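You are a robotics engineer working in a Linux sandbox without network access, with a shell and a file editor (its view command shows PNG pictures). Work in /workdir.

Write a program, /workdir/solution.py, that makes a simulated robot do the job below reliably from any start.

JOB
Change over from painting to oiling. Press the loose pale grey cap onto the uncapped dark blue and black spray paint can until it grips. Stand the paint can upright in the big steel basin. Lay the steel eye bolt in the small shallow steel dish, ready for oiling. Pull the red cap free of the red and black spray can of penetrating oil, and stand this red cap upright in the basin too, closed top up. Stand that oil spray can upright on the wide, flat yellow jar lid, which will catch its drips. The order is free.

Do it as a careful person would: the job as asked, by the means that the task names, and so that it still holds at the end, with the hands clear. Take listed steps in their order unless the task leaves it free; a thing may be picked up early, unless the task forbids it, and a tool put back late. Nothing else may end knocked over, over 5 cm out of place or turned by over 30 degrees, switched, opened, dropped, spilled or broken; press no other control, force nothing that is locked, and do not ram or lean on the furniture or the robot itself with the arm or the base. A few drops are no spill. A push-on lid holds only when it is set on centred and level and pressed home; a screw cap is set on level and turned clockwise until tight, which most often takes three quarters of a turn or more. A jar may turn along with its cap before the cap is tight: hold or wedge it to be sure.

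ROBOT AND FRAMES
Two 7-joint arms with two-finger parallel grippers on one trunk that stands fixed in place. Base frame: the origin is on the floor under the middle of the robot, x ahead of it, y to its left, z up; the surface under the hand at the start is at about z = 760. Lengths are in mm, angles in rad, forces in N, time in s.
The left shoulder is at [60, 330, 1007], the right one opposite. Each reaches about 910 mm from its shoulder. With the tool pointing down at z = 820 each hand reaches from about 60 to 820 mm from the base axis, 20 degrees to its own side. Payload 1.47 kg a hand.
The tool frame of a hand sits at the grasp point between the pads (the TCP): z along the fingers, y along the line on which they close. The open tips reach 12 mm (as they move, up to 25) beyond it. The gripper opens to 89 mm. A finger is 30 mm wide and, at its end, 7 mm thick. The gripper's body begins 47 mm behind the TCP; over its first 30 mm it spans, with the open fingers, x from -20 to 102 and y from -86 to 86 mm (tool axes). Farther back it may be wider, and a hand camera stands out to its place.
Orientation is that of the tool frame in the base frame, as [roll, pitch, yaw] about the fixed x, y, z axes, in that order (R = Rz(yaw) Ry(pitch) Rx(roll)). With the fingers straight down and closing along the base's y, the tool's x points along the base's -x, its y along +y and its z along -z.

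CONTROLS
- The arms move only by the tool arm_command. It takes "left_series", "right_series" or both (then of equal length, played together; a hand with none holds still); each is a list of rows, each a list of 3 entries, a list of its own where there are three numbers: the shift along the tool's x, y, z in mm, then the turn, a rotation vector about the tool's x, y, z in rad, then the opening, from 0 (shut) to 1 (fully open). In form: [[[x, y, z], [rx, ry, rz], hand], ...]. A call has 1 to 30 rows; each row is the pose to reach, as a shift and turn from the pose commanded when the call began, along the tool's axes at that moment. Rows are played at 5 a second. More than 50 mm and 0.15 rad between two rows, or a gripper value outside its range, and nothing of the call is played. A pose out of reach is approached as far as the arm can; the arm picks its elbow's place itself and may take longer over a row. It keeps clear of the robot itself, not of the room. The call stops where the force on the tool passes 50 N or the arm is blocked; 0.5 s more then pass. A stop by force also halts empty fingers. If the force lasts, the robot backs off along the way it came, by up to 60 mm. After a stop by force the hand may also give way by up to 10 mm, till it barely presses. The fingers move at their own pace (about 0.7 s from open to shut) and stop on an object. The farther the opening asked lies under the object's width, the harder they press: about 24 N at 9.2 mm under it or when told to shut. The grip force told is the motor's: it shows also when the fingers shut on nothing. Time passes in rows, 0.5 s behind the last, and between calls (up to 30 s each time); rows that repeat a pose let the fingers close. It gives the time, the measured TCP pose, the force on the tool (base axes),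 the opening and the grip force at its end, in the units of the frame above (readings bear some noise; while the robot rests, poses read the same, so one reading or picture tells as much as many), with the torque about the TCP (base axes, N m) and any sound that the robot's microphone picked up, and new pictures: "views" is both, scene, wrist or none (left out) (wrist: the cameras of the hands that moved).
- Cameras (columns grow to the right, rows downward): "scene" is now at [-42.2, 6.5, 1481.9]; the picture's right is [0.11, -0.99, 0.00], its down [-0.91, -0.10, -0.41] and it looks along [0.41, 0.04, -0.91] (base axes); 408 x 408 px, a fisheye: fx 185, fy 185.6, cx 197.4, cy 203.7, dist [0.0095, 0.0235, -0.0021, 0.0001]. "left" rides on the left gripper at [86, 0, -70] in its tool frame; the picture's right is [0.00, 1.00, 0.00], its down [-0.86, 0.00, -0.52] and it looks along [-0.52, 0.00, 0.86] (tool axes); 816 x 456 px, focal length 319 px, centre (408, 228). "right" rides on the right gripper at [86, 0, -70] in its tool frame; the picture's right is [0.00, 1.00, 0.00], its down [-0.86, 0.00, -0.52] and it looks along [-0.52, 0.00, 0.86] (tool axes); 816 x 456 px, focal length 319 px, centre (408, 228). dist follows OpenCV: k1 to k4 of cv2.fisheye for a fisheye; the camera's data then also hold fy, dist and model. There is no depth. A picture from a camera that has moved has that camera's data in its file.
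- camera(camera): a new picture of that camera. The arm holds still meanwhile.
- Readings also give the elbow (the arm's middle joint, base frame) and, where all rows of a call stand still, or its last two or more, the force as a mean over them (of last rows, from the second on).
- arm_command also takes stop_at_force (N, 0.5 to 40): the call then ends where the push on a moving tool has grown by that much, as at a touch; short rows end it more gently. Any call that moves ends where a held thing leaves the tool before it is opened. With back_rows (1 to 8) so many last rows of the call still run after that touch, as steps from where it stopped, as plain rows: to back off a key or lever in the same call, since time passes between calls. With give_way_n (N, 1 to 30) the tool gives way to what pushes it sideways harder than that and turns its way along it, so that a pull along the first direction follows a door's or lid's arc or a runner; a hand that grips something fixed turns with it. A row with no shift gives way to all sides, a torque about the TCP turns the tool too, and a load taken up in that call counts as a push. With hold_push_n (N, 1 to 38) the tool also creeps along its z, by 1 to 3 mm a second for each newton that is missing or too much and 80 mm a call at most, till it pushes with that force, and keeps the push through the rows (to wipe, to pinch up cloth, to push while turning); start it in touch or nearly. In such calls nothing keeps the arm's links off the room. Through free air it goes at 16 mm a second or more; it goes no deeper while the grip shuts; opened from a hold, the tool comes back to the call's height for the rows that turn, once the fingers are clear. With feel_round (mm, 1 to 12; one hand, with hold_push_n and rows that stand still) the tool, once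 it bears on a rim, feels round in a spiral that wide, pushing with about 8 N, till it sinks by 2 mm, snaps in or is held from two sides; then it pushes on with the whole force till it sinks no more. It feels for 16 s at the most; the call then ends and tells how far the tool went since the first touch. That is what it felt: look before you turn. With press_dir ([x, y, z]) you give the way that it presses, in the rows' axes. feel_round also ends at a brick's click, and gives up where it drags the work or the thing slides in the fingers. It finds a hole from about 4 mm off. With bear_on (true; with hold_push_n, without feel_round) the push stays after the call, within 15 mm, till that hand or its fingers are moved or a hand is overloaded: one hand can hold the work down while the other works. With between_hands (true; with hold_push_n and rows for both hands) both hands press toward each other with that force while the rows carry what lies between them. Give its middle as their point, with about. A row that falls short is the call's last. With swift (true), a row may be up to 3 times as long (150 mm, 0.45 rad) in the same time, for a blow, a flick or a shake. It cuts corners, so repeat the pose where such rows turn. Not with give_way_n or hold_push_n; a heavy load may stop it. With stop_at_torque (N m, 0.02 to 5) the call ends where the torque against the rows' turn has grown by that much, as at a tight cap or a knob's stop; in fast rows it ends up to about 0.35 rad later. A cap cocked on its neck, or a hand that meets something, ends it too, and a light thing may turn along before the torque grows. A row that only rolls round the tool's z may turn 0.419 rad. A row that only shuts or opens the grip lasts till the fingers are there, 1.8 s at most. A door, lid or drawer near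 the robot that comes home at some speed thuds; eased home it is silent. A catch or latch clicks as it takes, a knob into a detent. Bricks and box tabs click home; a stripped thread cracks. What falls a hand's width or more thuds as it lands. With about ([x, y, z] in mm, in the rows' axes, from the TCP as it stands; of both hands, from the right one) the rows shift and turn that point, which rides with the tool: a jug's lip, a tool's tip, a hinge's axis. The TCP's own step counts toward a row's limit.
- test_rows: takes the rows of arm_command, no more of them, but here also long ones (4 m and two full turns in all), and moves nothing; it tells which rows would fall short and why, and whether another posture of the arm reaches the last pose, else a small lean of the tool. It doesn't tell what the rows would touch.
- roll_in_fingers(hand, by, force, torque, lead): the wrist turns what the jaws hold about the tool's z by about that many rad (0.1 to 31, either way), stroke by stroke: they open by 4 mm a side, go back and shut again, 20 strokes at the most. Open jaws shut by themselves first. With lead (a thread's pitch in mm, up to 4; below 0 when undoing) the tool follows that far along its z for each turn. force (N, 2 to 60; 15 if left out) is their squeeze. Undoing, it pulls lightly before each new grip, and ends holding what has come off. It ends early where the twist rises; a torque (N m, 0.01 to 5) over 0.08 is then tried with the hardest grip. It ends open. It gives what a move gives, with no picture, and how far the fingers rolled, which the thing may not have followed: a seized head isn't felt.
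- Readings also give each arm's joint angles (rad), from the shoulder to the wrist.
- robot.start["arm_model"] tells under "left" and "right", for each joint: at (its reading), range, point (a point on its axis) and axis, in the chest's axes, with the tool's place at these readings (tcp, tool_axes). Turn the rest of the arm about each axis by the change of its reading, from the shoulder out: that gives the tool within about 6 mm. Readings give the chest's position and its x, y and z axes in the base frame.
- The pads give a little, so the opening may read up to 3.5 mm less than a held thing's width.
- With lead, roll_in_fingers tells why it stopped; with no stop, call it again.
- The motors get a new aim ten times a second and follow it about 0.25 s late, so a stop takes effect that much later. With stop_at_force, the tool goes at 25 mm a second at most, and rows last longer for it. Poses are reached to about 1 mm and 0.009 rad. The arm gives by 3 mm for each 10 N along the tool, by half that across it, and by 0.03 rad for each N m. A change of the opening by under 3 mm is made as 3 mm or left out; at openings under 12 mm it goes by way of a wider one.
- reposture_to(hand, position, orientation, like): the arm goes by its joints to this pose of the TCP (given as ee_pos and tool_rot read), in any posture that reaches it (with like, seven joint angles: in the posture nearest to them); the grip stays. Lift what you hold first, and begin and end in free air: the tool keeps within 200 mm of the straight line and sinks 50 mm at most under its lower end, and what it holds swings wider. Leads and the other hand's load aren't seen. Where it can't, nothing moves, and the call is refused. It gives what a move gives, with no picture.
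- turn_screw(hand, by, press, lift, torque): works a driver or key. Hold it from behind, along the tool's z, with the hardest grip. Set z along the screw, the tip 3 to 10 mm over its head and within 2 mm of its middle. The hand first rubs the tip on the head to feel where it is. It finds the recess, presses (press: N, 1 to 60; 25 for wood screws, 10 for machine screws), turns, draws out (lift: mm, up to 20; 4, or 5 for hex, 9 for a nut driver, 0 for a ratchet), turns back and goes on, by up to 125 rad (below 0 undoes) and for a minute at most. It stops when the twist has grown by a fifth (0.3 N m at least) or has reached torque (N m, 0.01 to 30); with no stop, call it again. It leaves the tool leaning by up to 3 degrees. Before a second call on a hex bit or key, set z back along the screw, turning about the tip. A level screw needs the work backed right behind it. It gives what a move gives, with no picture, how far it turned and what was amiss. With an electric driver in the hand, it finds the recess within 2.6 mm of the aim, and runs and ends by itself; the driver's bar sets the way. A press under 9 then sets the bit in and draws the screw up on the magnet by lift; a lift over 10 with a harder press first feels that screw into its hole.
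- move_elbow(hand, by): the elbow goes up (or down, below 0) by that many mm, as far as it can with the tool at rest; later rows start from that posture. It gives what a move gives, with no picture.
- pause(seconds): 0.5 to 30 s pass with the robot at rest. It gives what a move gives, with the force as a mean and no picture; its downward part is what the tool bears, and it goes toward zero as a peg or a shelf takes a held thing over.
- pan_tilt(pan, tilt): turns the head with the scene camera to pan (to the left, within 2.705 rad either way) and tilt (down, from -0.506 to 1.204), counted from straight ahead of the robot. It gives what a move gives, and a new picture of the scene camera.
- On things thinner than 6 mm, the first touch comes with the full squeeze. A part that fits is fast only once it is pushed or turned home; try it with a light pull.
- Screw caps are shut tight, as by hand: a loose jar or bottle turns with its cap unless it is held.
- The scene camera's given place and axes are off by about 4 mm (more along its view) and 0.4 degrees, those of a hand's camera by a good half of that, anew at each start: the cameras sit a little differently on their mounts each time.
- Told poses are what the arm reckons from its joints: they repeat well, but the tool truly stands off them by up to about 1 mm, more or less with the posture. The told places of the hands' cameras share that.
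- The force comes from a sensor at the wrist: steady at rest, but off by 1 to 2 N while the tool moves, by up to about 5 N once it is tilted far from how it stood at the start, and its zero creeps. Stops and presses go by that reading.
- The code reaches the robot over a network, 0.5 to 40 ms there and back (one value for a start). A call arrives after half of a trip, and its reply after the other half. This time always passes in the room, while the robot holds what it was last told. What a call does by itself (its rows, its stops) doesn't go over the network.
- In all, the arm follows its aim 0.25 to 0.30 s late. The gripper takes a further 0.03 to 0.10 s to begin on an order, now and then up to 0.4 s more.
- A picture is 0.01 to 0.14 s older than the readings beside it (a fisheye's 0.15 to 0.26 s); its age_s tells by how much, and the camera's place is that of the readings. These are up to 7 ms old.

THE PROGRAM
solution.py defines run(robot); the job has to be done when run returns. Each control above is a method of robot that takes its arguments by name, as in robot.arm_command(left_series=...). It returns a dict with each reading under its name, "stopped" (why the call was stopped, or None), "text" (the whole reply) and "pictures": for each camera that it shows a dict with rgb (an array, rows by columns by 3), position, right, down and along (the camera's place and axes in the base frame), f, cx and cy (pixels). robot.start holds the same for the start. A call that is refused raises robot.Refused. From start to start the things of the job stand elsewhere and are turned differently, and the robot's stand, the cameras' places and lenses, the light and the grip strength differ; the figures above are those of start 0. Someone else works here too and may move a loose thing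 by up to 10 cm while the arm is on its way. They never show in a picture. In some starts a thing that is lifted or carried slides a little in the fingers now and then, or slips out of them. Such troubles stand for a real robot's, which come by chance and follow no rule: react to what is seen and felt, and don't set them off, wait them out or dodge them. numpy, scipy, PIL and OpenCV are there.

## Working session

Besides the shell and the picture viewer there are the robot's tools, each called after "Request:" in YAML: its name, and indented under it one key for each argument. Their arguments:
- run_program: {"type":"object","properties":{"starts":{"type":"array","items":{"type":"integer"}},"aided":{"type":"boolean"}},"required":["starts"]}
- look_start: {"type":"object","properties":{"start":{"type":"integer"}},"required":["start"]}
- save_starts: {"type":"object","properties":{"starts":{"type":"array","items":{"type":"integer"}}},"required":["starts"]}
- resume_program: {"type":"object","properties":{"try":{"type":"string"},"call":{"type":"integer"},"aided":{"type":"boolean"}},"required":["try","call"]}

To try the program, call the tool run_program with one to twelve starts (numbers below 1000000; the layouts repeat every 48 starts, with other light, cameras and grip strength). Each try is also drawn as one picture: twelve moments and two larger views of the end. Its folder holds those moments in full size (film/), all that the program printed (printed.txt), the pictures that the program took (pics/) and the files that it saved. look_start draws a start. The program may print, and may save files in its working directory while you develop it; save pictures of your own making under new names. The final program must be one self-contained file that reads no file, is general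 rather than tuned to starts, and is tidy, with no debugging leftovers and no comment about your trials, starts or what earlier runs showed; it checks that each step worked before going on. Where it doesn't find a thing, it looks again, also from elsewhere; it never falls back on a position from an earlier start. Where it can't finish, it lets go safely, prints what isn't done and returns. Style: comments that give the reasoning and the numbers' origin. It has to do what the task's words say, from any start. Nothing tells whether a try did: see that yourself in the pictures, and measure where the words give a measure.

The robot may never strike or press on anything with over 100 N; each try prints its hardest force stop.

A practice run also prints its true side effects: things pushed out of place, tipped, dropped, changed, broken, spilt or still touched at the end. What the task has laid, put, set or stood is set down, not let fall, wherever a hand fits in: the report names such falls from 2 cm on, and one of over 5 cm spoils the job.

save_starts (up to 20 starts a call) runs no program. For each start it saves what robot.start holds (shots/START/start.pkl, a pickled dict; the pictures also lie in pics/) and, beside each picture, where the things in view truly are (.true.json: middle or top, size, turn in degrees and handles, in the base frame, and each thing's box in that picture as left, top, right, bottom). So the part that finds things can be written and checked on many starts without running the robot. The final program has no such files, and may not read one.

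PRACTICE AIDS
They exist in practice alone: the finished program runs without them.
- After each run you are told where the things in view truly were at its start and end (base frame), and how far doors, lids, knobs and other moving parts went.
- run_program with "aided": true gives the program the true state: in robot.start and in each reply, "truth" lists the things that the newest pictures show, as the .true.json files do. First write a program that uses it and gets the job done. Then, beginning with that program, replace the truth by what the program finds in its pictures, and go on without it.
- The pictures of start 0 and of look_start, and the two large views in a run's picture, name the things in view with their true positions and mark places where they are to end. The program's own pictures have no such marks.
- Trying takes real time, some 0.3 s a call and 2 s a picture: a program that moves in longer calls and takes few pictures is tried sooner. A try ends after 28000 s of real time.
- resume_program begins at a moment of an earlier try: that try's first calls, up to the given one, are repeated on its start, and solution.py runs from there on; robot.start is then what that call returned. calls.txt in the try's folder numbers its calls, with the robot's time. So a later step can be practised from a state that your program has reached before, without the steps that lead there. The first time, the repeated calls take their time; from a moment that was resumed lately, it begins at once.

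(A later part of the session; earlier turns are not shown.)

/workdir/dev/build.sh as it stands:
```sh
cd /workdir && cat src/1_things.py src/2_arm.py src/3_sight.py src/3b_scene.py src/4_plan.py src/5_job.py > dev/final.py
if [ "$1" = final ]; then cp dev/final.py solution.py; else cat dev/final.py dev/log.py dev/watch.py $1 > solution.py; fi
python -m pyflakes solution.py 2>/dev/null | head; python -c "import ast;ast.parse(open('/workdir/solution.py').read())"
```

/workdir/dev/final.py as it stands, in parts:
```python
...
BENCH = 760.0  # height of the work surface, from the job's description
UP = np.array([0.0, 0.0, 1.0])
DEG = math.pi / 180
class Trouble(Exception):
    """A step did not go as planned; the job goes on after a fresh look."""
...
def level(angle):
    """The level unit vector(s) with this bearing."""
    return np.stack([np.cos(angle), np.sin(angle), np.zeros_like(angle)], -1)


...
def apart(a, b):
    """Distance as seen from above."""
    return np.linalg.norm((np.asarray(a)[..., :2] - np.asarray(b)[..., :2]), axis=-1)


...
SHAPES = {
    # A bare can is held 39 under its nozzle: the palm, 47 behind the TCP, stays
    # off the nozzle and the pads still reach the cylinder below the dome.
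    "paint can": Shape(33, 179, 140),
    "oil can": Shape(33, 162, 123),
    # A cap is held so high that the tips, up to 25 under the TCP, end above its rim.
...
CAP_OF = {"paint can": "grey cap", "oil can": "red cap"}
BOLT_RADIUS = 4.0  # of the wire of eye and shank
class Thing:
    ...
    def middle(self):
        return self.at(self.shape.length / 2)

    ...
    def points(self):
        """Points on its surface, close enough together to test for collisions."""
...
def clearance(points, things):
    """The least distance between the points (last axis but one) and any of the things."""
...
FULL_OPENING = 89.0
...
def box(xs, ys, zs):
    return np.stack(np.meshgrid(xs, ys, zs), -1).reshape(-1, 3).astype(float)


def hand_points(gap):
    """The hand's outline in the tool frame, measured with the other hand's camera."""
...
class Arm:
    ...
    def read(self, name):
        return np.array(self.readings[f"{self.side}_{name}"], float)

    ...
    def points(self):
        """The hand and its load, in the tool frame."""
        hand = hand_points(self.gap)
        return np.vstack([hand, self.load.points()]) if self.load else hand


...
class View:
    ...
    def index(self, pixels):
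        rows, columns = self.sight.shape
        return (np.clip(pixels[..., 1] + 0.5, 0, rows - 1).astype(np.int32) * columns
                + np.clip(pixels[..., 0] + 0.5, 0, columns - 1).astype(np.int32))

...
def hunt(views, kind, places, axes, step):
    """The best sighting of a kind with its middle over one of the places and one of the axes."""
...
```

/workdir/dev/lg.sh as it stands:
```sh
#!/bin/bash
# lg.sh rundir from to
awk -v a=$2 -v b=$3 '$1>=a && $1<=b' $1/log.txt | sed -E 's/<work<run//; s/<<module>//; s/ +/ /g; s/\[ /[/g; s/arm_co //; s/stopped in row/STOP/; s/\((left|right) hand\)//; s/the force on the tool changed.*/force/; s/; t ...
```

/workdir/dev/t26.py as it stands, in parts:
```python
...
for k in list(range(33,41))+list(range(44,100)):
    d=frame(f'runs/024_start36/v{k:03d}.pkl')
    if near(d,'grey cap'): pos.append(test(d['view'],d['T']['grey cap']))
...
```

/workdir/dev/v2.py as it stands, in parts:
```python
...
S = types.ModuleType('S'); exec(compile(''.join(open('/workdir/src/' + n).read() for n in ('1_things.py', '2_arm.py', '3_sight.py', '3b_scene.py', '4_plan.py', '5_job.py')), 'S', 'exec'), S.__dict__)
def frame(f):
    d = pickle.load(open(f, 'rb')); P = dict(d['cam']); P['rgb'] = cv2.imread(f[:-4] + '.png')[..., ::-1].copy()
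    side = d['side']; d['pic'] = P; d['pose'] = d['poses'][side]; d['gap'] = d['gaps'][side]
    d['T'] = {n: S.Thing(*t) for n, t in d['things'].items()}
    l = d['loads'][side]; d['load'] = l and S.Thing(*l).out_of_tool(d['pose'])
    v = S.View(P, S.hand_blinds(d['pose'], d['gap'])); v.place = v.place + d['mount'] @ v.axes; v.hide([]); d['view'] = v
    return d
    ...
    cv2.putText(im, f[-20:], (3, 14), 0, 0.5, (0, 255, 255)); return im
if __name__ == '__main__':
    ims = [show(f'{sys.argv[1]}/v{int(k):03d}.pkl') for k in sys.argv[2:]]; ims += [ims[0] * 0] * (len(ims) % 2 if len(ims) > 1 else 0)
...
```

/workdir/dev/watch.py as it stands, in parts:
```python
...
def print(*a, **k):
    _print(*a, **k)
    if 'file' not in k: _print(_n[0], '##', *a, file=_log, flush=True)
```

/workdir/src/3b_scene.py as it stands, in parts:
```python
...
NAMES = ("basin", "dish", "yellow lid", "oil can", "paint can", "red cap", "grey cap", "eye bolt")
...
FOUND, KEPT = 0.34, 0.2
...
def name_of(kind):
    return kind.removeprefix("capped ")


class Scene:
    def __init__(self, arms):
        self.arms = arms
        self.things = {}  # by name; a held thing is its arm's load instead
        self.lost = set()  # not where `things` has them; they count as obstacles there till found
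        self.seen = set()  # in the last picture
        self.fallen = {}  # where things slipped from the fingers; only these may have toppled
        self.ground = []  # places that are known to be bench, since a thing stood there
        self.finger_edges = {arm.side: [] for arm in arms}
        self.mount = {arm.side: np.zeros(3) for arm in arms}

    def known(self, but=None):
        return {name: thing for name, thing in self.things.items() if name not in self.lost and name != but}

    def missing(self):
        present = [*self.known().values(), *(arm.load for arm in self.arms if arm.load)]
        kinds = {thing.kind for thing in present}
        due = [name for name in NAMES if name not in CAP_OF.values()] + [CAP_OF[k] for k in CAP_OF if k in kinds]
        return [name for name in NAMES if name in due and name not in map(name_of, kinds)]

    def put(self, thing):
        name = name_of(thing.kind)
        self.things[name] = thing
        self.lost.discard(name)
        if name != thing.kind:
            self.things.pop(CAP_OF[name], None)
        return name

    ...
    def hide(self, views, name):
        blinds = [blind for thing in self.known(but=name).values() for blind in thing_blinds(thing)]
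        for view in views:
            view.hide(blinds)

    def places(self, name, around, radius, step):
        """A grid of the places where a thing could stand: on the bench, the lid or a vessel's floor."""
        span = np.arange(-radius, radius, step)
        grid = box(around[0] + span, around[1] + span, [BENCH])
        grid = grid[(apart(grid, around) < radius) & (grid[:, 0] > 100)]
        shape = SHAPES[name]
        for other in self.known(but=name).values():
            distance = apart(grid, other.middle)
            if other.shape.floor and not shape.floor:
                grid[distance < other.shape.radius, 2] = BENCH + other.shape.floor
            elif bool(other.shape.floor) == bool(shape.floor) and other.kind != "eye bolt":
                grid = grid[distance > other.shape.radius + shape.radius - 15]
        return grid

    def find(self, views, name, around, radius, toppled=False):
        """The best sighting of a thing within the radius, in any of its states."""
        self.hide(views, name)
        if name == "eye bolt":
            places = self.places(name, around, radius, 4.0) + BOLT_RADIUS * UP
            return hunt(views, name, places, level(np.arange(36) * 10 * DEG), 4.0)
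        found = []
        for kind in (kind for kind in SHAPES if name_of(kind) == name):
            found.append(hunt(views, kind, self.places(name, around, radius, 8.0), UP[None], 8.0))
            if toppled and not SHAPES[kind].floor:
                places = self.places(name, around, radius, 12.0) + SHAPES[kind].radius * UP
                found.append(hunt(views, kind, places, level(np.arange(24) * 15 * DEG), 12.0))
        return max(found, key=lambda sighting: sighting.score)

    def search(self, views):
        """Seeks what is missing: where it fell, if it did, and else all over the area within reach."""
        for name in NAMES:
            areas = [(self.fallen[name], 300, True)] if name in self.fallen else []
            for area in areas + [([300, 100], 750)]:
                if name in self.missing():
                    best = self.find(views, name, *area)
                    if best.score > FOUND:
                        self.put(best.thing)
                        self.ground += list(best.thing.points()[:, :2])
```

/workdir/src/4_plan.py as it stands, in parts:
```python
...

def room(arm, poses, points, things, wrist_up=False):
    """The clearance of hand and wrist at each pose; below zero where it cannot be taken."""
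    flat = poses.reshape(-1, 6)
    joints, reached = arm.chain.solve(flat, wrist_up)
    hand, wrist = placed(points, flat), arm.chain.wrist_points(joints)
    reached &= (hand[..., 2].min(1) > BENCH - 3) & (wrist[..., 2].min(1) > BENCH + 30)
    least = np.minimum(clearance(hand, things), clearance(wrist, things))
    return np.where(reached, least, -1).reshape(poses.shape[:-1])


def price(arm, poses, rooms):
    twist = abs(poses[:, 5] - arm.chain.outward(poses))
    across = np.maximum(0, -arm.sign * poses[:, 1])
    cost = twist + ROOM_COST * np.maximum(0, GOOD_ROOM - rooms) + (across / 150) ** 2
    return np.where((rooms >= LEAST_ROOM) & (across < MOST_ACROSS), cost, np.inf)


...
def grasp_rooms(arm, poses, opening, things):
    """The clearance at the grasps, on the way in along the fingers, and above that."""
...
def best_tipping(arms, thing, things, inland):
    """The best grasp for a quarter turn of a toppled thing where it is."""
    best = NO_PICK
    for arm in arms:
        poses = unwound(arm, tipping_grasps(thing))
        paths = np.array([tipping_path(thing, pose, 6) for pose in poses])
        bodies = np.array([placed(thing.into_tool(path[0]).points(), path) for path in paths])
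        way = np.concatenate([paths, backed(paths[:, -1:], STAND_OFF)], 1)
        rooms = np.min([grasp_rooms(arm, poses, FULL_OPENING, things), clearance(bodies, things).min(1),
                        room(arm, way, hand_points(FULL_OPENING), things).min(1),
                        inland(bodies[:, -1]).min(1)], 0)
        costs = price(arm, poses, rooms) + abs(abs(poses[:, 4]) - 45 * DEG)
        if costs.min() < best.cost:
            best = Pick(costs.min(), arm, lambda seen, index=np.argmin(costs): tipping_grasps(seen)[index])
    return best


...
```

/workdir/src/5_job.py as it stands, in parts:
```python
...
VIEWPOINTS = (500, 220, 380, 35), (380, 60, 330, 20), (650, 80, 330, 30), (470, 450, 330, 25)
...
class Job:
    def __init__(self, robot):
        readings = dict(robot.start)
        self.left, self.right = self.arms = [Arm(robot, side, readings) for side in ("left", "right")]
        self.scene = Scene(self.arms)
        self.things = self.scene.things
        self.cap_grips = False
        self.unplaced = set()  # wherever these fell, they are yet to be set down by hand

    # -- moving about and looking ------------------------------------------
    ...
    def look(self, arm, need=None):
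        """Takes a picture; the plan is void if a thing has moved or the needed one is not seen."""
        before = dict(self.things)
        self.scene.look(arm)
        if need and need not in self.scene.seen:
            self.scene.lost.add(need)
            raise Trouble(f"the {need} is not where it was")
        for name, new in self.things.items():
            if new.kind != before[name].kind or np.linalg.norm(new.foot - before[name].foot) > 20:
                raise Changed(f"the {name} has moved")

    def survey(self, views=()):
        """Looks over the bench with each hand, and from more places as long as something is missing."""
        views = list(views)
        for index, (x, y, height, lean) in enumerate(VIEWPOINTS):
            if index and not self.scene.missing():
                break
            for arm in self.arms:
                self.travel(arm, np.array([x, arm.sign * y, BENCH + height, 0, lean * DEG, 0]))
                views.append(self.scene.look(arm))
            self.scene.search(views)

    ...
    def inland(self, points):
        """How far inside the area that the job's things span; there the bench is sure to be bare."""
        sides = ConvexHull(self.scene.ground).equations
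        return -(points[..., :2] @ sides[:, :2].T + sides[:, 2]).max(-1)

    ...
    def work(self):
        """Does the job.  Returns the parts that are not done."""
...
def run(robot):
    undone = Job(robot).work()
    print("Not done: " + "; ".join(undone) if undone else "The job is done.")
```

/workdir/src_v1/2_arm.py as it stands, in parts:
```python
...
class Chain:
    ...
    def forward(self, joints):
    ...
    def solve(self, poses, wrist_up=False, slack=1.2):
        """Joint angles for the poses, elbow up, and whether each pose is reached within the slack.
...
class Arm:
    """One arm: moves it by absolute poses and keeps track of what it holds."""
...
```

```bash
cd /workdir; dev/lg.sh runs/028_start36 22 56 200 | grep -v camera | grep -vE "park|repost"; grep -E "^[0-9]+ V" runs/028_start36/log.txt | sed -n 9,16p | cut -c1-12 | tr '\n' ' '
```

```text
22 t184.7 r 1 set_opening<grip<take<cap_paint_can [499.1 -50.1 790.9] [-0. 20. 30.] F [-0.2 -0.4 -0.1] gap 65.3 27.5 - 
23 t185.7 r 2 move<take<cap_paint_can<attempt [498.4 -50.5 818.7] [-0. 20. 30.] F [0. -0.5 -0.3] gap 65.3 28.0 grey cap 
24 t189.5 r 22 move<carry<bring<cap_paint_can [561.9 -20.6 941.6] [-0. 20. 30.] F [0.1 -0.6 0. ] gap 54.1 0.1 grey cap ['heard: thud'] STOP 17 : the held thing left the tool
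24 ## the grey cap slipped from the fingers
25 t190.7 r 1 set_opening<attempt [561.7 -20.5 941.4] [-0. 20. 30.] F [0.1 -0.5 -0.4] gap 88.8 0.1 - 
26 t193.2 r pause 0 attempt<_run_code [561.6 -20.5 941.4] [-0. 20. 30.] F [-0.1 -0.5 -0.3] gap 88.8 0.2 - 
29 t199.7 l 8 move<travel<survey<attempt [501. 220.2 1139.3] [0. 35. 0.] F [0.7 0.1 0.1] gap 88.8 0.0 - 
30 V009 cpu0.3 basin=0.72/0.6 dish=0.51/0.7 yello=0.66/0.8 oil c=0.51/1.0 paint=0.61/1.0 red c=0.65/0.8 eye b=0.69/1.0 | ERR basin:3 dish:4 yellow lid:3 oil can:2 paint can:2 red cap:3 eye bolt:3 
33 t204.6 r 8 move<travel<survey<attempt [500.3 -219.3 1140.8] [0. 35. 0.] F [0. -1.1 -0.7] gap 88.8 0.0 - 
34 V010 cpu0.2 basin=0.77/1.0 yello=0.73/0.8 oil c=0.46/0.3 paint=0.48/1.0 red c=0.62/1.0 eye b=0.58/1.0 | ERR basin:1 yellow lid:3 paint can:2 red cap:1 eye bolt:3 
34 FIND grey cap 300 2 ('grey cap', array([297.6, 79.3, 793. ]), array([0.5, -0.9, 0. ])) 0.41 cpu0.9
34 ## Next: stand the grey cap up again
37 t212.4 l 13 move<travel<approach<grip [310.2 58. 997.2] [0. -0. -59.] F [0.4 0.2 0. ] gap 88.8 0.2 - 
38 V011 cpu0.4 dish=0.48/0.8 yello=0.58/0.3 grey =0.11/1.0 eye b=0.21/0.5 | ERR dish:4 yellow lid:3 eye bolt:3 | LOST grey cap
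39 t214.8 l 3 move<approach<grip<take [311.2 57.2 888.2] [0. -0. -59.] F [0. -0.2 0.3] gap 88.8 0.0 - 
40 V012 cpu0.3 dish=0.41/0.4 grey =0.10/1.0 | ERR dish:4 | LOST grey cap
40 ## the grey cap is not where it was
41 t219.0 l 16 move<travel<survey<attempt [500.5 220.1 1140.4] [-0. 35. -0.] F [0.2 0.1 0.2] gap 88.8 0.0 - 
42 V013 cpu0.3 basin=0.73/0.6 dish=0.50/0.7 yello=0.66/0.8 oil c=0.51/1.0 paint=0.59/1.0 red c=0.63/0.8 grey =0.42/1.0 eye b=0.68/1.0 | ERR basin:1 dish:4 yellow lid:3 oil can:1 paint can:2 red cap:1 
45 t224.9 r 8 move<travel<survey<attempt [499.8 -221. 1139.8] [-0. 35. 0.] F [0.1 -0.9 -0.8] gap 88.8 0.1 - 
46 V014 cpu0.2 basin=0.75/1.0 yello=0.73/0.8 oil c=0.45/0.3 paint=0.47/1.0 red c=0.61/1.0 eye b=0.55/1.0 | ERR basin:2 yellow lid:3 paint can:2 red cap:1 eye bolt:3 
46 ## Next: stand the grey cap up again
49 t231.1 l 13 move<travel<approach<grip [311. 57.4 997.1] [0. -0. -59.] F [0. 0.3 0.2] gap 88.8 0.0 - 
50 V015 cpu0.3 dish=0.47/0.8 yello=0.61/0.3 grey =0.12/1.0 eye b=0.17/0.5 | ERR dish:4 yellow lid:3 | LOST grey cap
51 t232.7 l 3 move<approach<grip<take [310.4 57.4 888. ] [0. -0. -59.] F [-0.2 0.2 0.2] gap 88.8 0.1 - 
52 V016 cpu0.2 dish=0.40/0.4 grey =0.18/1.0 | ERR dish:4 | LOST grey cap
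52 ## the grey cap is not where it was
53 t236.7 l 16 move<travel<survey<attempt [500.8 219.9 1140. ] [-0. 35. 0.] F [0.1 -0.1 0.1] gap 88.8 0.1 - 
54 V017 cpu0.3 basin=0.75/0.6 dish=0.51/0.7 yello=0.65/0.8 oil c=0.50/1.0 paint=0.60/1.0 red c=0.64/0.8 grey =0.43/1.0 eye b=0.69/1.0 | ERR basin:2 dish:4 yellow lid:3 oil can:1 paint can:3 red cap:3 
30 V009 cpu0 34 V010 cpu0 38 V011 cpu0 40 V012 cpu0 42 V013 cpu0 46 V014 cpu0 50 V015 cpu0 52 V016 cpu0 
```

```bash
cd /workdir; python dev/v2.py runs/028_start36 10 11 12 13
```

```text
(no output)
```

View /workdir/dev/m1.png

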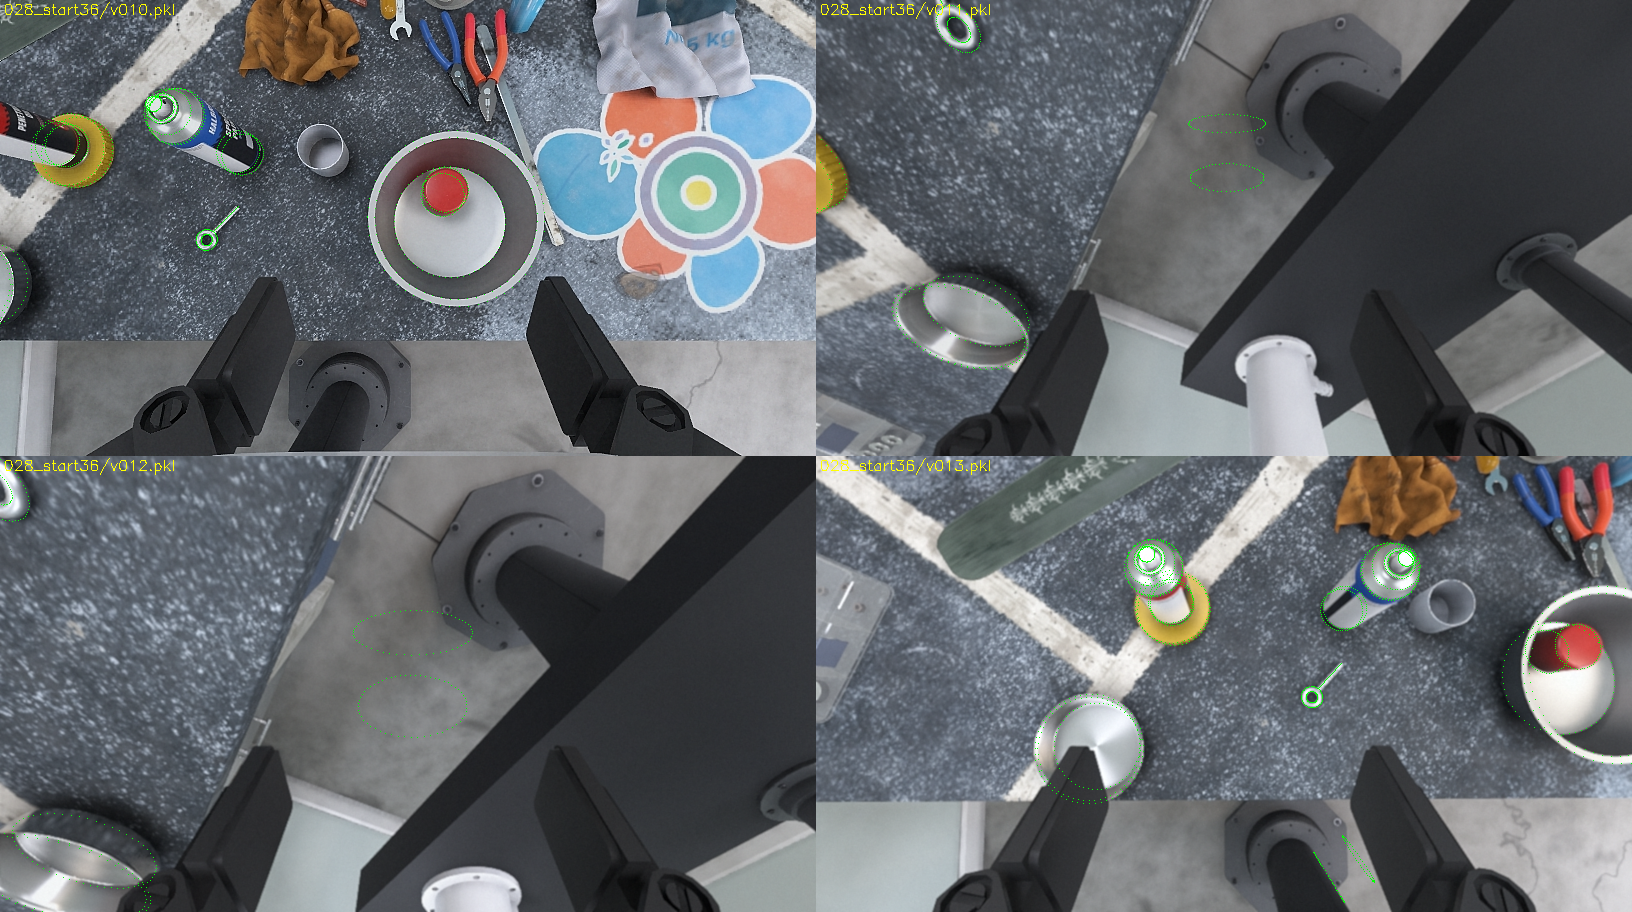

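```bash
cd /workdir; python - <<'E'
p='src/3b_scene.py'; s=open(p).read()
a=s.index("    def places(self"); 
s=s[:a]+'''    def places(self, name, around, radius, step):
        """A grid of the places where a thing could stand: on the bench, the lid or a vessel's floor."""
        span = np.arange(-radius, radius, step)
        grid = box(around[0] + span, around[1] + span, [BENCH])
        grid = grid[(apart(grid, around) < radius) & (grid[:, 0] > self.front)]
        shape = SHAPES[name]
        for other in self.known(but=name).values():
            distance = apart(grid, other.middle)
            if other.shape.floor and not shape.floor:
                grid[distance < other.shape.radius, 2] = BENCH + other.shape.floor
            elif bool(other.shape.floor) == bool(shape.floor) and other.kind != "eye bolt":
                grid = grid[distance > other.shape.radius + shape.radius - 15]
        return grid

    def find(self, views, name, around, radius, toppled=False):
        """The best sighting of a thing within the radius, in any of its states."""
        self.hide(views, name)
        if name == "eye bolt":
            places = self.places(name, around, radius, 4.0) + BOLT_RADIUS * UP
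            return hunt(views, name, places, level(np.arange(36) * 10 * DEG), 4.0)
        found = []
        for kind, shape in SHAPES.items():
            states = [(0, UP[None], 8.0)]  # the foot's height, the axes and the grid's step
            if toppled:
                states.append((shape.radius, level(np.arange(24) * 15 * DEG), 12.0))
            if toppled and kind in CAP_OF.values():
                states.append((shape.length, -UP[None], 8.0))
            found += [hunt(views, kind, self.places(name, around, radius, step) + height * UP, axes, step)
                      for height, axes, step in states if name_of(kind) == name]
        return max(found, key=lambda sighting: sighting.score)

    def search(self, views):
        """Seeks what is missing: where it fell, if it did, and else all over the area within reach."""
        for name in NAMES:
            areas = [(self.fallen[name], 300, True)] if name in self.fallen else []
            for area in areas + [([300, 100], 750)]:
                if name in self.missing():
                    best = self.find(views, name, *area)
                    if best.score > FOUND:
                        self.put(best.thing)
                        self.ground += list(best.thing.points()[:, :2])
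        if not self.missing():  # floor and pedestal show beyond the bench's edge and must not pass for things
            self.front = np.min(self.ground, 0)[0] - 60


'''
s=s.replace('''        self.finger_edges = {''','''        self.front = 100.0  # no thing is sought nearer to the robot than this
        self.finger_edges = {''',1)
open(p,'w').write(s)
E
cat > dev/t27.py <<'E'
import sys; sys.path.insert(0,'/workdir/dev')
from v2 import *
def scene(d):
    sc=S.Scene([]); sc.things.update(d['T']); sc.front=330; return sc
def rep(run,ks,name,around):
    ds=[frame(f'{run}/v{k:03d}.pkl') for k in ks]; sc=scene(ds[-1]); vs=[d['view'] for d in ds]; sc.hide(vs,name); sh=S.SHAPES[name]; out=[]
    for h,axes,step in ((0,S.UP[None],8.),(33,S.level(np.arange(24)*15*S.DEG),12.),(sh.length,-S.UP[None],8.)):
        r=S.hunt(vs,name,sc.places(name,around,300,step)+h*S.UP,axes,step); out.append(f'{r.score:.2f} {r.thing and r.thing.middle[:2].round()} {r.thing and r.thing.axis.round(1)}')
    print(run[5:],ks,name,' | '.join(out))
if __name__=='__main__':
    for ks in (9,10),(13,14): rep('runs/028_start36',ks,'grey cap',[561,-20])
    rep('runs/024_start36',(30,31),'grey cap',[561,-20])
    rep('runs/023_start25',(3,4),'red cap',[500,100])
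    for r in '26 28 30 33 35 39'.split(): rep('runs/024_start'+r,(3,4),'grey cap',[561,-20])
E
python dev/t27.py
```

```text
028_start36 (9, 10) grey cap 0.27 [ 674. -100.] [0. 0. 1.] | 0.29 [671. -95.] [ 0.3 -1.   0. ] | 0.54 [672. -96.] [ 0.  0. -1.]
028_start36 (13, 14) grey cap 0.26 [ 674. -100.] [0. 0. 1.] | 0.29 [672. -95.] [ 0.3 -1.   0. ] | 0.53 [672. -96.] [ 0.  0. -1.]
024_start36 (30, 31) grey cap 0.25 [527.  -4.] [0. 0. 1.] | 0.56 [521.  -4.] [ 0.9 -0.5  0. ] | 0.24 [ 545. -244.] [ 0.  0. -1.]
023_start25 (3, 4) red cap 0.31 [470. 154.] [0. 0. 1.] | 0.63 [475. 158.] [-0.9 -0.5  0. ] | 0.34 [498.  -0.] [ 0.  0. -1.]
024_start26 (3, 4) grey cap 0.63 [498.   1.] [0. 0. 1.] | 0.31 [502.  -1.] [-1.   0.2  0. ] | 0.48 [498.  -2.] [ 0.  0. -1.]
024_start28 (3, 4) grey cap 0.76 [ 500. -100.] [0. 0. 1.] | 0.34 [502. -91.] [0. 1. 0.] | 0.62 [502. -97.] [ 0.  0. -1.]
024_start30 (3, 4) grey cap 0.68 [499.   1.] [0. 0. 1.] | 0.34 [494.  -0.] [ 0.1 -1.   0. ] | 0.58 [499.   4.] [ 0.  0. -1.]
024_start33 (3, 4) grey cap 0.71 [498.   0.] [0. 0. 1.] | 0.33 [508.  -2.] [ 1.  -0.1  0. ] | 0.56 [500.   4.] [ 0.  0. -1.]
024_start35 (3, 4) grey cap 0.22 [626.  32.] [0. 0. 1.] | 0.38 [623.  14.] [-0.9  0.5  0. ] | 0.22 [658. 109.] [ 0.  0. -1.]
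024_start39 (3, 4) grey cap 0.73 [498. -51.] [0. 0. 1.] | 0.32 [516. 276.] [-0.7 -0.7  0. ] | 0.56 [500. -46.] [ 0.  0. -1.]
```

```bash
cd /workdir; tail -2 runs/023_start25/calls.txt; cat > dev/scen2.py <<'E'
np.set_printoptions(precision=2, suppress=True, linewidth=200)
def run(robot):
    a = Arm(robot, 'left', dict(robot.start)); print(a.pose, a.read('joint angles'), a.read('elbow'))
    j = a.chain.solve(a.pose)[0]; print(j)
    for q in j, a.read('joint angles')[None]: print(a.chain.forward(q)[2][0, 3:].round().tolist())
E
cat src/1_things.py src/2_arm.py dev/scen2.py > solution.py
```

```text
279 458.6 s arm_command
280 459.6 s arm_command
```

Request:
resume_program:
  try: "023_start25"
  call: 279
  aided: true

```text
start 25: the program ran to its end; ended at 459 s after 0 calls; force stops 0; side effects: spray paint tipped; spray paint is still touched; lubricant can is still touched; picture: runs/029_start25/film.png
truly, at the start (base frame, mm): spray can middle [595.0, 9.0, 849.0], turned -20.0 degrees; steel basin middle [570.0, -230.0, 797.0], turned -90.0 degrees; eye bolt middle [443.0, 224.0, 764.0], turned 109.0 degrees; steel parts dish middle [464.0, 576.0, 781.0], turned 47.0 degrees; penetrating oil can middle [655.0, 171.0, 841.0], turned 16.0 degrees; lid middle [655.0, 171.0, 913.0], turned 16.0 degrees; yellow jar lid middle [680.0, 350.0, 768.0], turned -90.0 degrees; lid middle [500.0, 0.0, 786.0], turned -90.0 degrees
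truly, at the end (base frame, mm): spray can middle [623.0, 78.0, 820.0], turned -30.0 degrees; steel basin middle [570.0, -230.0, 797.0], turned -90.0 degrees; steel parts dish middle [464.0, 576.0, 781.0], turned 47.0 degrees; penetrating oil can middle [683.0, 352.0, 858.0], turned 31.0 degrees; lid middle [471.0, 156.0, 792.0], turned -64.0 degrees; yellow jar lid middle [680.0, 350.0, 768.0], turned -90.0 degrees; lid middle [506.0, 70.0, 786.0], turned -74.0 degrees; top middle drawer unit drawer middle [650.0, 28.0, 627.0], slid to 0.0 (shut 0.0, open 455.0); brown rag middle [867.0, -1.0, 774.0], its own corners [[800.0, 93.0, 761.0], [796.0, -58.0, 761.0], [914.0, -52.0, 761.0], [947.0, 15.0, 761.0]], 45% lying open; second middle drawer unit drawer middle [650.0, 28.0, 502.0], slid to 0.0 (shut 0.0, open 455.0); blue pliers middle [821.0, -228.0, 766.0], turned -159.0 degrees; yellow screwdriver middle [1011.0, -129.0, 770.0], turned 4.0 degrees; green fan motor middle [1043.0, 92.0, 790.0], turned -90.0 degrees; big spanner middle [946.0, -153.0, 766.0], turned -177.0 degrees; blue pliers handle middle [836.0, -240.0, 766.0], turned to 0.0 degrees (shut 0.0, open 32.0); red pliers middle [810.0, -280.0, 770.0], turned -179.0 degrees
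truly, parts that move: top middle drawer unit drawer slides from 0 (shut) to 455 (open) mm: 0 at the start, 0 to 0 on the way, 0 at the end; second middle drawer unit drawer slides from 0 (shut) to 455 (open) mm: 0 at the start, 0 to 0 on the way, 0 at the end; blue pliers handle turns from 0 (shut) to 32 (open) degrees: 0 at the start, 0 to 0 on the way, 0 at the end; third middle drawer unit drawer slides from 0 (shut) to 455 (open) mm: 0 at the start, 0 to 0 on the way, 0 at the end; red pliers handle turns from 0 (shut) to 32 (open) degrees: -0 at the start, -0 to -0 on the way, -0 at the end
[648.6  122.1  815.1    0.04   0.76  -2.12] [-0.46  1.25  1.06  1.18 -0.26  1.31 -1.8 ] [ 337.1  417.  1074.1]
[[ 0.01  0.96  0.14  1.16  0.59  1.39 -2.21]]
[[328.0, 318.0, 1133.0], [659.0, 275.0, 1023.0], [659.0, 275.0, 1023.0], [697.0, 213.0, 924.0]]
[[336.0, 416.0, 1073.0], [659.0, 299.0, 1002.0], [659.0, 299.0, 1002.0], [697.0, 213.0, 922.0]]
```

```bash
cd /workdir; python - <<'E'
p='src/4_plan.py'; s=open(p).read()
s=s.replace('''def room(arm, poses, points, things, wrist_up=False):''','''def room(arm, poses, points, things, wrist_up=False, wrist_play=0):''')
s=s.replace("least = np.minimum(clearance(hand, things), clearance(wrist, things))","least = np.minimum(clearance(hand, things), clearance(wrist, things) - wrist_play)")
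s=s.replace('''        rooms = np.min([grasp_rooms(arm, poses, FULL_OPENING, things), clearance(bodies, things).min(1),
                        room(arm, way, hand_points(FULL_OPENING), things).min(1),
                        inland(bodies[:, -1]).min(1)], 0)
        costs = price(arm, poses, rooms) + abs(abs(poses[:, 4]) - 45 * DEG)
''','''        # In so wide a swing the arm may pick a posture with the wrist well off the one reckoned here.
        rooms = np.min([grasp_rooms(arm, poses, FULL_OPENING, things), clearance(bodies, things).min(1),
                        room(arm, way, hand_points(FULL_OPENING), things, wrist_play=45).min(1),
                        inland(bodies[:, -1]).min(1) + 20], 0)
        # Leaning backward, the camera is low and sees the thing poorly on the way in.
        costs = price(arm, poses, rooms) + abs(abs(poses[:, 4]) - 45 * DEG) + 2 * np.maximum(0, -poses[:, 4])
''')
open(p,'w').write(s)
p='src/5_job.py'; s=open(p).read()
s=s.replace('''        self.cap_grips = False
        self.unplaced''','''        self.cap_grips = False
        self.misses = 0  # how often a thing was not where the hand came for it
        self.unplaced''',1)
s=s.replace('''            self.scene.lost.add(need)
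            raise Trouble(f"the {need} is not where it was")''','''            self.scene.lost.add(need)
            self.misses += 1
            raise Trouble(f"the {need} is not where it was")''')
s=s.replace('''        for index, (x, y, height, lean) in enumerate(VIEWPOINTS):''','''        # A look-alike that has misled the search would do so again from the same place.
        first = max(0, self.misses - 1) if self.scene.missing() else 0
        for index, (x, y, height, lean) in enumerate(np.roll(VIEWPOINTS, -first, 0)):''')
open(p,'w').write(s)
E
sh dev/build.sh
```

```text
(no output)
```

Request:
resume_program:
  try: "024_start36"
  call: 97
  aided: true

```text
start 36: the program ran to its end; ended at 388 s after 163 calls; force stops 0; side effects: none; picture: runs/030_start36/film.png
truly, at the start (base frame, mm): spray can middle [676.0, 41.0, 849.0], turned 22.0 degrees; steel basin middle [570.0, -280.0, 797.0], turned -90.0 degrees; eye bolt middle [562.0, 73.0, 764.0], turned -43.0 degrees; steel parts dish middle [473.0, 409.0, 781.0], turned 111.0 degrees; penetrating oil can middle [778.0, 120.0, 841.0], turned 27.0 degrees; lid middle [778.0, 120.0, 913.0], turned 27.0 degrees; yellow jar lid middle [680.0, 300.0, 768.0], turned -90.0 degrees; lid middle [500.0, -50.0, 786.0], turned -90.0 degrees
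truly, at the end (base frame, mm): spray can middle [531.0, -273.0, 853.0], turned 6.0 degrees; steel basin middle [570.0, -280.0, 797.0], turned -90.0 degrees; eye bolt middle [475.0, 409.0, 778.0], turned 0.0 degrees; steel parts dish middle [473.0, 409.0, 781.0], turned 111.0 degrees; penetrating oil can middle [682.0, 299.0, 857.0], turned 42.0 degrees; lid middle [610.0, -270.0, 787.0], turned -43.0 degrees; yellow jar lid middle [680.0, 300.0, 768.0], turned -90.0 degrees; lid middle [531.0, -273.0, 937.0], turned -106.0 degrees
truly, parts that move: top middle drawer unit drawer slides from 0 (shut) to 455 (open) mm: 0 at the start, 0 to 0 on the way, 0 at the end; second middle drawer unit drawer slides from 0 (shut) to 455 (open) mm: 0 at the start, 0 to 0 on the way, 0 at the end; blue pliers handle turns from 0 (shut) to 32 (open) degrees: 0 at the start, 0 to 0 on the way, 0 at the end; red pliers handle turns from 0 (shut) to 32 (open) degrees: -0 at the start, -0 to -0 on the way, -0 at the end; green motor shaft turns from 0 (shut) to 360 (open) degrees: -0 at the start, -0 to -0 on the way, -0 at the end; third middle drawer unit drawer slides from 0 (shut) to 455 (open) mm: 0 at the start, 0 to 0 on the way, 0 at the end; top left drawer unit drawer slides from 0 (shut) to 455 (open) mm: 0 at the start, 0 to 0 on the way, 0 at the end; parts case latch turns from 0 (shut) to 90 (open) degrees: -0 at the start, -0 to -0 on the way, -0 at the end
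Next: set the grey cap on the paint can
Next: stand the paint can in the basin
Next: lay the eye bolt in the dish
  the eye bolt slipped from the fingers
Next: lay the eye bolt in the dish
  the eye bolt slipped from the fingers
Next: lay the eye bolt in the dish
  the eye bolt slipped from the fingers
Next: lay the eye bolt in the dish
The job is done.
```

```bash
cd /workdir; cat > dev/scen2.py <<'E'
def run(robot):
    j = Job(robot); j.scene.fallen['grey cap'] = np.array([561., -20, 900]); j.scene.front = 330
    print('UNDONE', j.work())
E
sh dev/build.sh dev/scen2.py
```

```text
(no output)
```

Request:
resume_program:
  try: "028_start36"
  call: 123
  aided: true

```text
start 36: the program ran to its end; ended at 335 s after 93 calls; force stops 0; side effects: none; picture: runs/031_start36/film.png
truly, at the start (base frame, mm): spray can middle [676.0, 41.0, 849.0], turned 22.0 degrees; steel basin middle [570.0, -280.0, 797.0], turned -90.0 degrees; eye bolt middle [562.0, 73.0, 764.0], turned -43.0 degrees; steel parts dish middle [473.0, 409.0, 781.0], turned 111.0 degrees; penetrating oil can middle [778.0, 120.0, 841.0], turned 27.0 degrees; lid middle [778.0, 120.0, 913.0], turned 27.0 degrees; yellow jar lid middle [680.0, 300.0, 768.0], turned -90.0 degrees; lid middle [500.0, -50.0, 786.0], turned -90.0 degrees
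truly, at the end (base frame, mm): spray can middle [530.0, -270.0, 853.0], turned 7.0 degrees; steel basin middle [570.0, -280.0, 797.0], turned -90.0 degrees; eye bolt middle [475.0, 407.0, 778.0], turned 0.0 degrees; steel parts dish middle [473.0, 409.0, 781.0], turned 111.0 degrees; penetrating oil can middle [682.0, 299.0, 857.0], turned 42.0 degrees; lid middle [610.0, -270.0, 787.0], turned -43.0 degrees; yellow jar lid middle [680.0, 300.0, 768.0], turned -90.0 degrees; lid middle [530.0, -270.0, 937.0], turned -125.0 degrees
truly, parts that move: top middle drawer unit drawer slides from 0 (shut) to 455 (open) mm: 0 at the start, 0 to 0 on the way, 0 at the end; second middle drawer unit drawer slides from 0 (shut) to 455 (open) mm: 0 at the start, 0 to 0 on the way, 0 at the end; blue pliers handle turns from 0 (shut) to 32 (open) degrees: 0 at the start, 0 to 0 on the way, 0 at the end; red pliers handle turns from 0 (shut) to 32 (open) degrees: -0 at the start, -0 to -0 on the way, -0 at the end; third middle drawer unit drawer slides from 0 (shut) to 455 (open) mm: 0 at the start, 0 to 0 on the way, 0 at the end; green motor shaft turns from 0 (shut) to 360 (open) degrees: -0 at the start, -0 to -0 on the way, -0 at the end; top left drawer unit drawer slides from 0 (shut) to 455 (open) mm: 0 at the start, 0 to 0 on the way, 0 at the end
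Next: set the grey cap on the paint can
Next: stand the paint can in the basin
Next: lay the eye bolt in the dish
UNDONE []
```

```bash
cd /workdir; grep -E "FIND grey|##" runs/031_start36/log.txt | cut -c1-160;  dev/lg.sh runs/031_start36 1 26 200 | grep -v camera | grep -vE "park|repost"; grep -E "^12[0-4] " runs/028_start36/calls.txt
```

```text
12   FIND grey cap 300 4 ('grey cap', array([543. ,  27.5, 760. ]), array([0., 0., 1.])) 0.74 cpu2.2
12 ## Next: set the grey cap on the paint can
34 ## Next: stand the paint can in the basin
58 ## Next: lay the eye bolt in the dish
93 ## UNDONE []
1 V001 cpu0.3 | ERR 
2 V002 cpu0.2 | ERR 
7 t202.7 l 8 move<travel<survey<begin [500.1 220.3 1139.8] [0. 35. 0.] F [0.1 0. 0. ] gap 88.8 0.0 - 
8 V003 cpu0.2 | ERR 
11 t207.7 r 8 move<travel<survey<begin [499.8 -219.7 1140. ] [0. 35. -0.] F [-0.2 -1.1 -0.7] gap 88.8 0.0 - 
12 V004 cpu0.2 | ERR 
12 FIND basin 750 4 ('basin', array([568.5, -280. , 760. ]), array([0., 0., 1.])) 0.66 cpu1.1
12 FIND dish 750 4 ('dish', array([473.5, 405.5, 760. ]), array([0., 0., 1.])) 0.50 cpu0.8
12 FIND yellow lid 750 4 ('yellow lid', array([675.5, 296. , 760. ]), array([0., 0., 1.])) 0.53 cpu0.5
12 FIND oil can 750 4 ('oil can', array([683.5, 298. , 776. ]), array([0., 0., 1.])) 0.55 cpu2.7
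12 FIND paint can 750 4 ('paint can', array([677., 39., 760.]), array([0., 0., 1.])) 0.53 cpu2.7
12 FIND red cap 750 4 ('red cap', array([612.5, -273.5, 765. ]), array([0., 0., 1.])) 0.63 cpu0.5
12 FIND grey cap 300 4 ('grey cap', array([543. , 27.5, 760. ]), array([0., 0., 1.])) 0.74 cpu2.2
12 FIND eye bolt 750 4 ('eye bolt', array([543.7, 88.3, 764. ]), array([0.7, -0.7, 0. ])) 0.63 cpu1.1
12 ## Next: set the grey cap on the paint can
13 t222.3 r 9 move<travel<approach<grip [520.3 5. 1002. ] [-0. 20. 45.] F [0.2 -0.4 0.2] gap 88.8 0.1 - 
14 V005 cpu0.3 basin=0.50/0.4 paint=0.48/0.6 red c=0.60/0.5 grey =0.77/1.0 eye b=0.47/1.0 | ERR basin:2 paint can:0 red cap:4 grey cap:1 eye bolt:1 
15 t224.2 r 4 move<approach<grip<take [519.2 6.8 879.7] [-0. 20. 45.] F [-0.1 -0.3 0.2] gap 88.8 0.1 - 
16 V006 cpu0.2 paint=0.47/0.2 grey =0.64/1.0 eye b=0.47/1.0 | ERR grey cap:1 eye bolt:1 
17 t225.2 r 1 move<approach<grip<take [527.9 15.2 847.6] [-0. 20. 45.] F [-0.1 -0.1 -0.1] gap 88.8 0.1 - 
18 V007 cpu0.2 paint=0.47/0.2 grey =0.60/1.0 eye b=0.54/1.0 | ERR grey cap:2 eye bolt:2 
19 t226.3 r 1 move<approach<grip<take [528.5 17.1 839.4] [-0. 20. 45.] F [0. -0.3 -0.1] gap 88.8 0.1 - 
20 t229.1 r 11 feel<approach<grip<take [541.2 29.5 791.4] [-0. 20. 45.] F [-0.1 -0.3 0.1] gap 88.8 0.0 - 
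21 V008 cpu0.2 grey =0.60/1.0 eye b=0.78/1.0 | ERR grey cap:2 eye bolt:2 
22 t230.2 r 1 set_opening<grip<take<cap_paint_can [541.1 29.4 791.5] [-0. 20. 45.] F [-0.2 -0.4 0.1] gap 65.9 28.1 - 
23 t231.2 r 2 move<take<cap_paint_can<attempt [540.2 29. 818.9] [-0. 20. 45.] F [0. -0.4 -0.3] gap 65.9 28.3 grey cap 
24 t235.9 r 20 move<carry<bring<cap_paint_can [615.2 6. 998.1] [0. 20. 30.] F [-0.2 -0.4 -0.2] gap 65.9 27.6 grey cap 
25 V009 cpu0.2 basin=0.65/0.3 yello=0.65/0.6 paint=0.53/1.0 red c=0.52/0.4 eye b=0.53/1.0 | ERR basin:2 yellow lid:3 paint can:1 red cap:4 eye bolt:2 LOAD [-1.4 0.4 0.4] tilt 0.3 
26 t237.6 r 4 move<cap_paint_can<attempt<work [674.9 41.8 998.3] [0. 20. 30.] F [-0.2 -0.2 -0.5] gap 65.9 28.0 grey cap 
120 185.7 s arm_command
121 189.5 s arm_command
122 190.7 s arm_command
123 193.2 s pause
124 195.2 s arm_command
```

```bash
cd /workdir; ls; wc -l src/*.py; cat dev/build.sh; ls runs | tail -5
```

```text
dev
pics
runs
shots
solution.py
src
src_v1
start0
  176 src/1_things.py
  248 src/2_arm.py
  328 src/3_sight.py
  139 src/3b_scene.py
  264 src/4_plan.py
  525 src/5_job.py
 1680 total
cd /workdir && cat src/1_things.py src/2_arm.py src/3_sight.py src/3b_scene.py src/4_plan.py src/5_job.py > dev/final.py
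if [ "$1" = final ]; then cp dev/final.py solution.py; else cat dev/final.py dev/log.py dev/watch.py $1 > solution.py; fi
python -m pyflakes solution.py 2>/dev/null | head; python -c "import ast;ast.parse(open('/workdir/solution.py').read())"
027_start31
028_start36
029_start25
030_start36
031_start36
```

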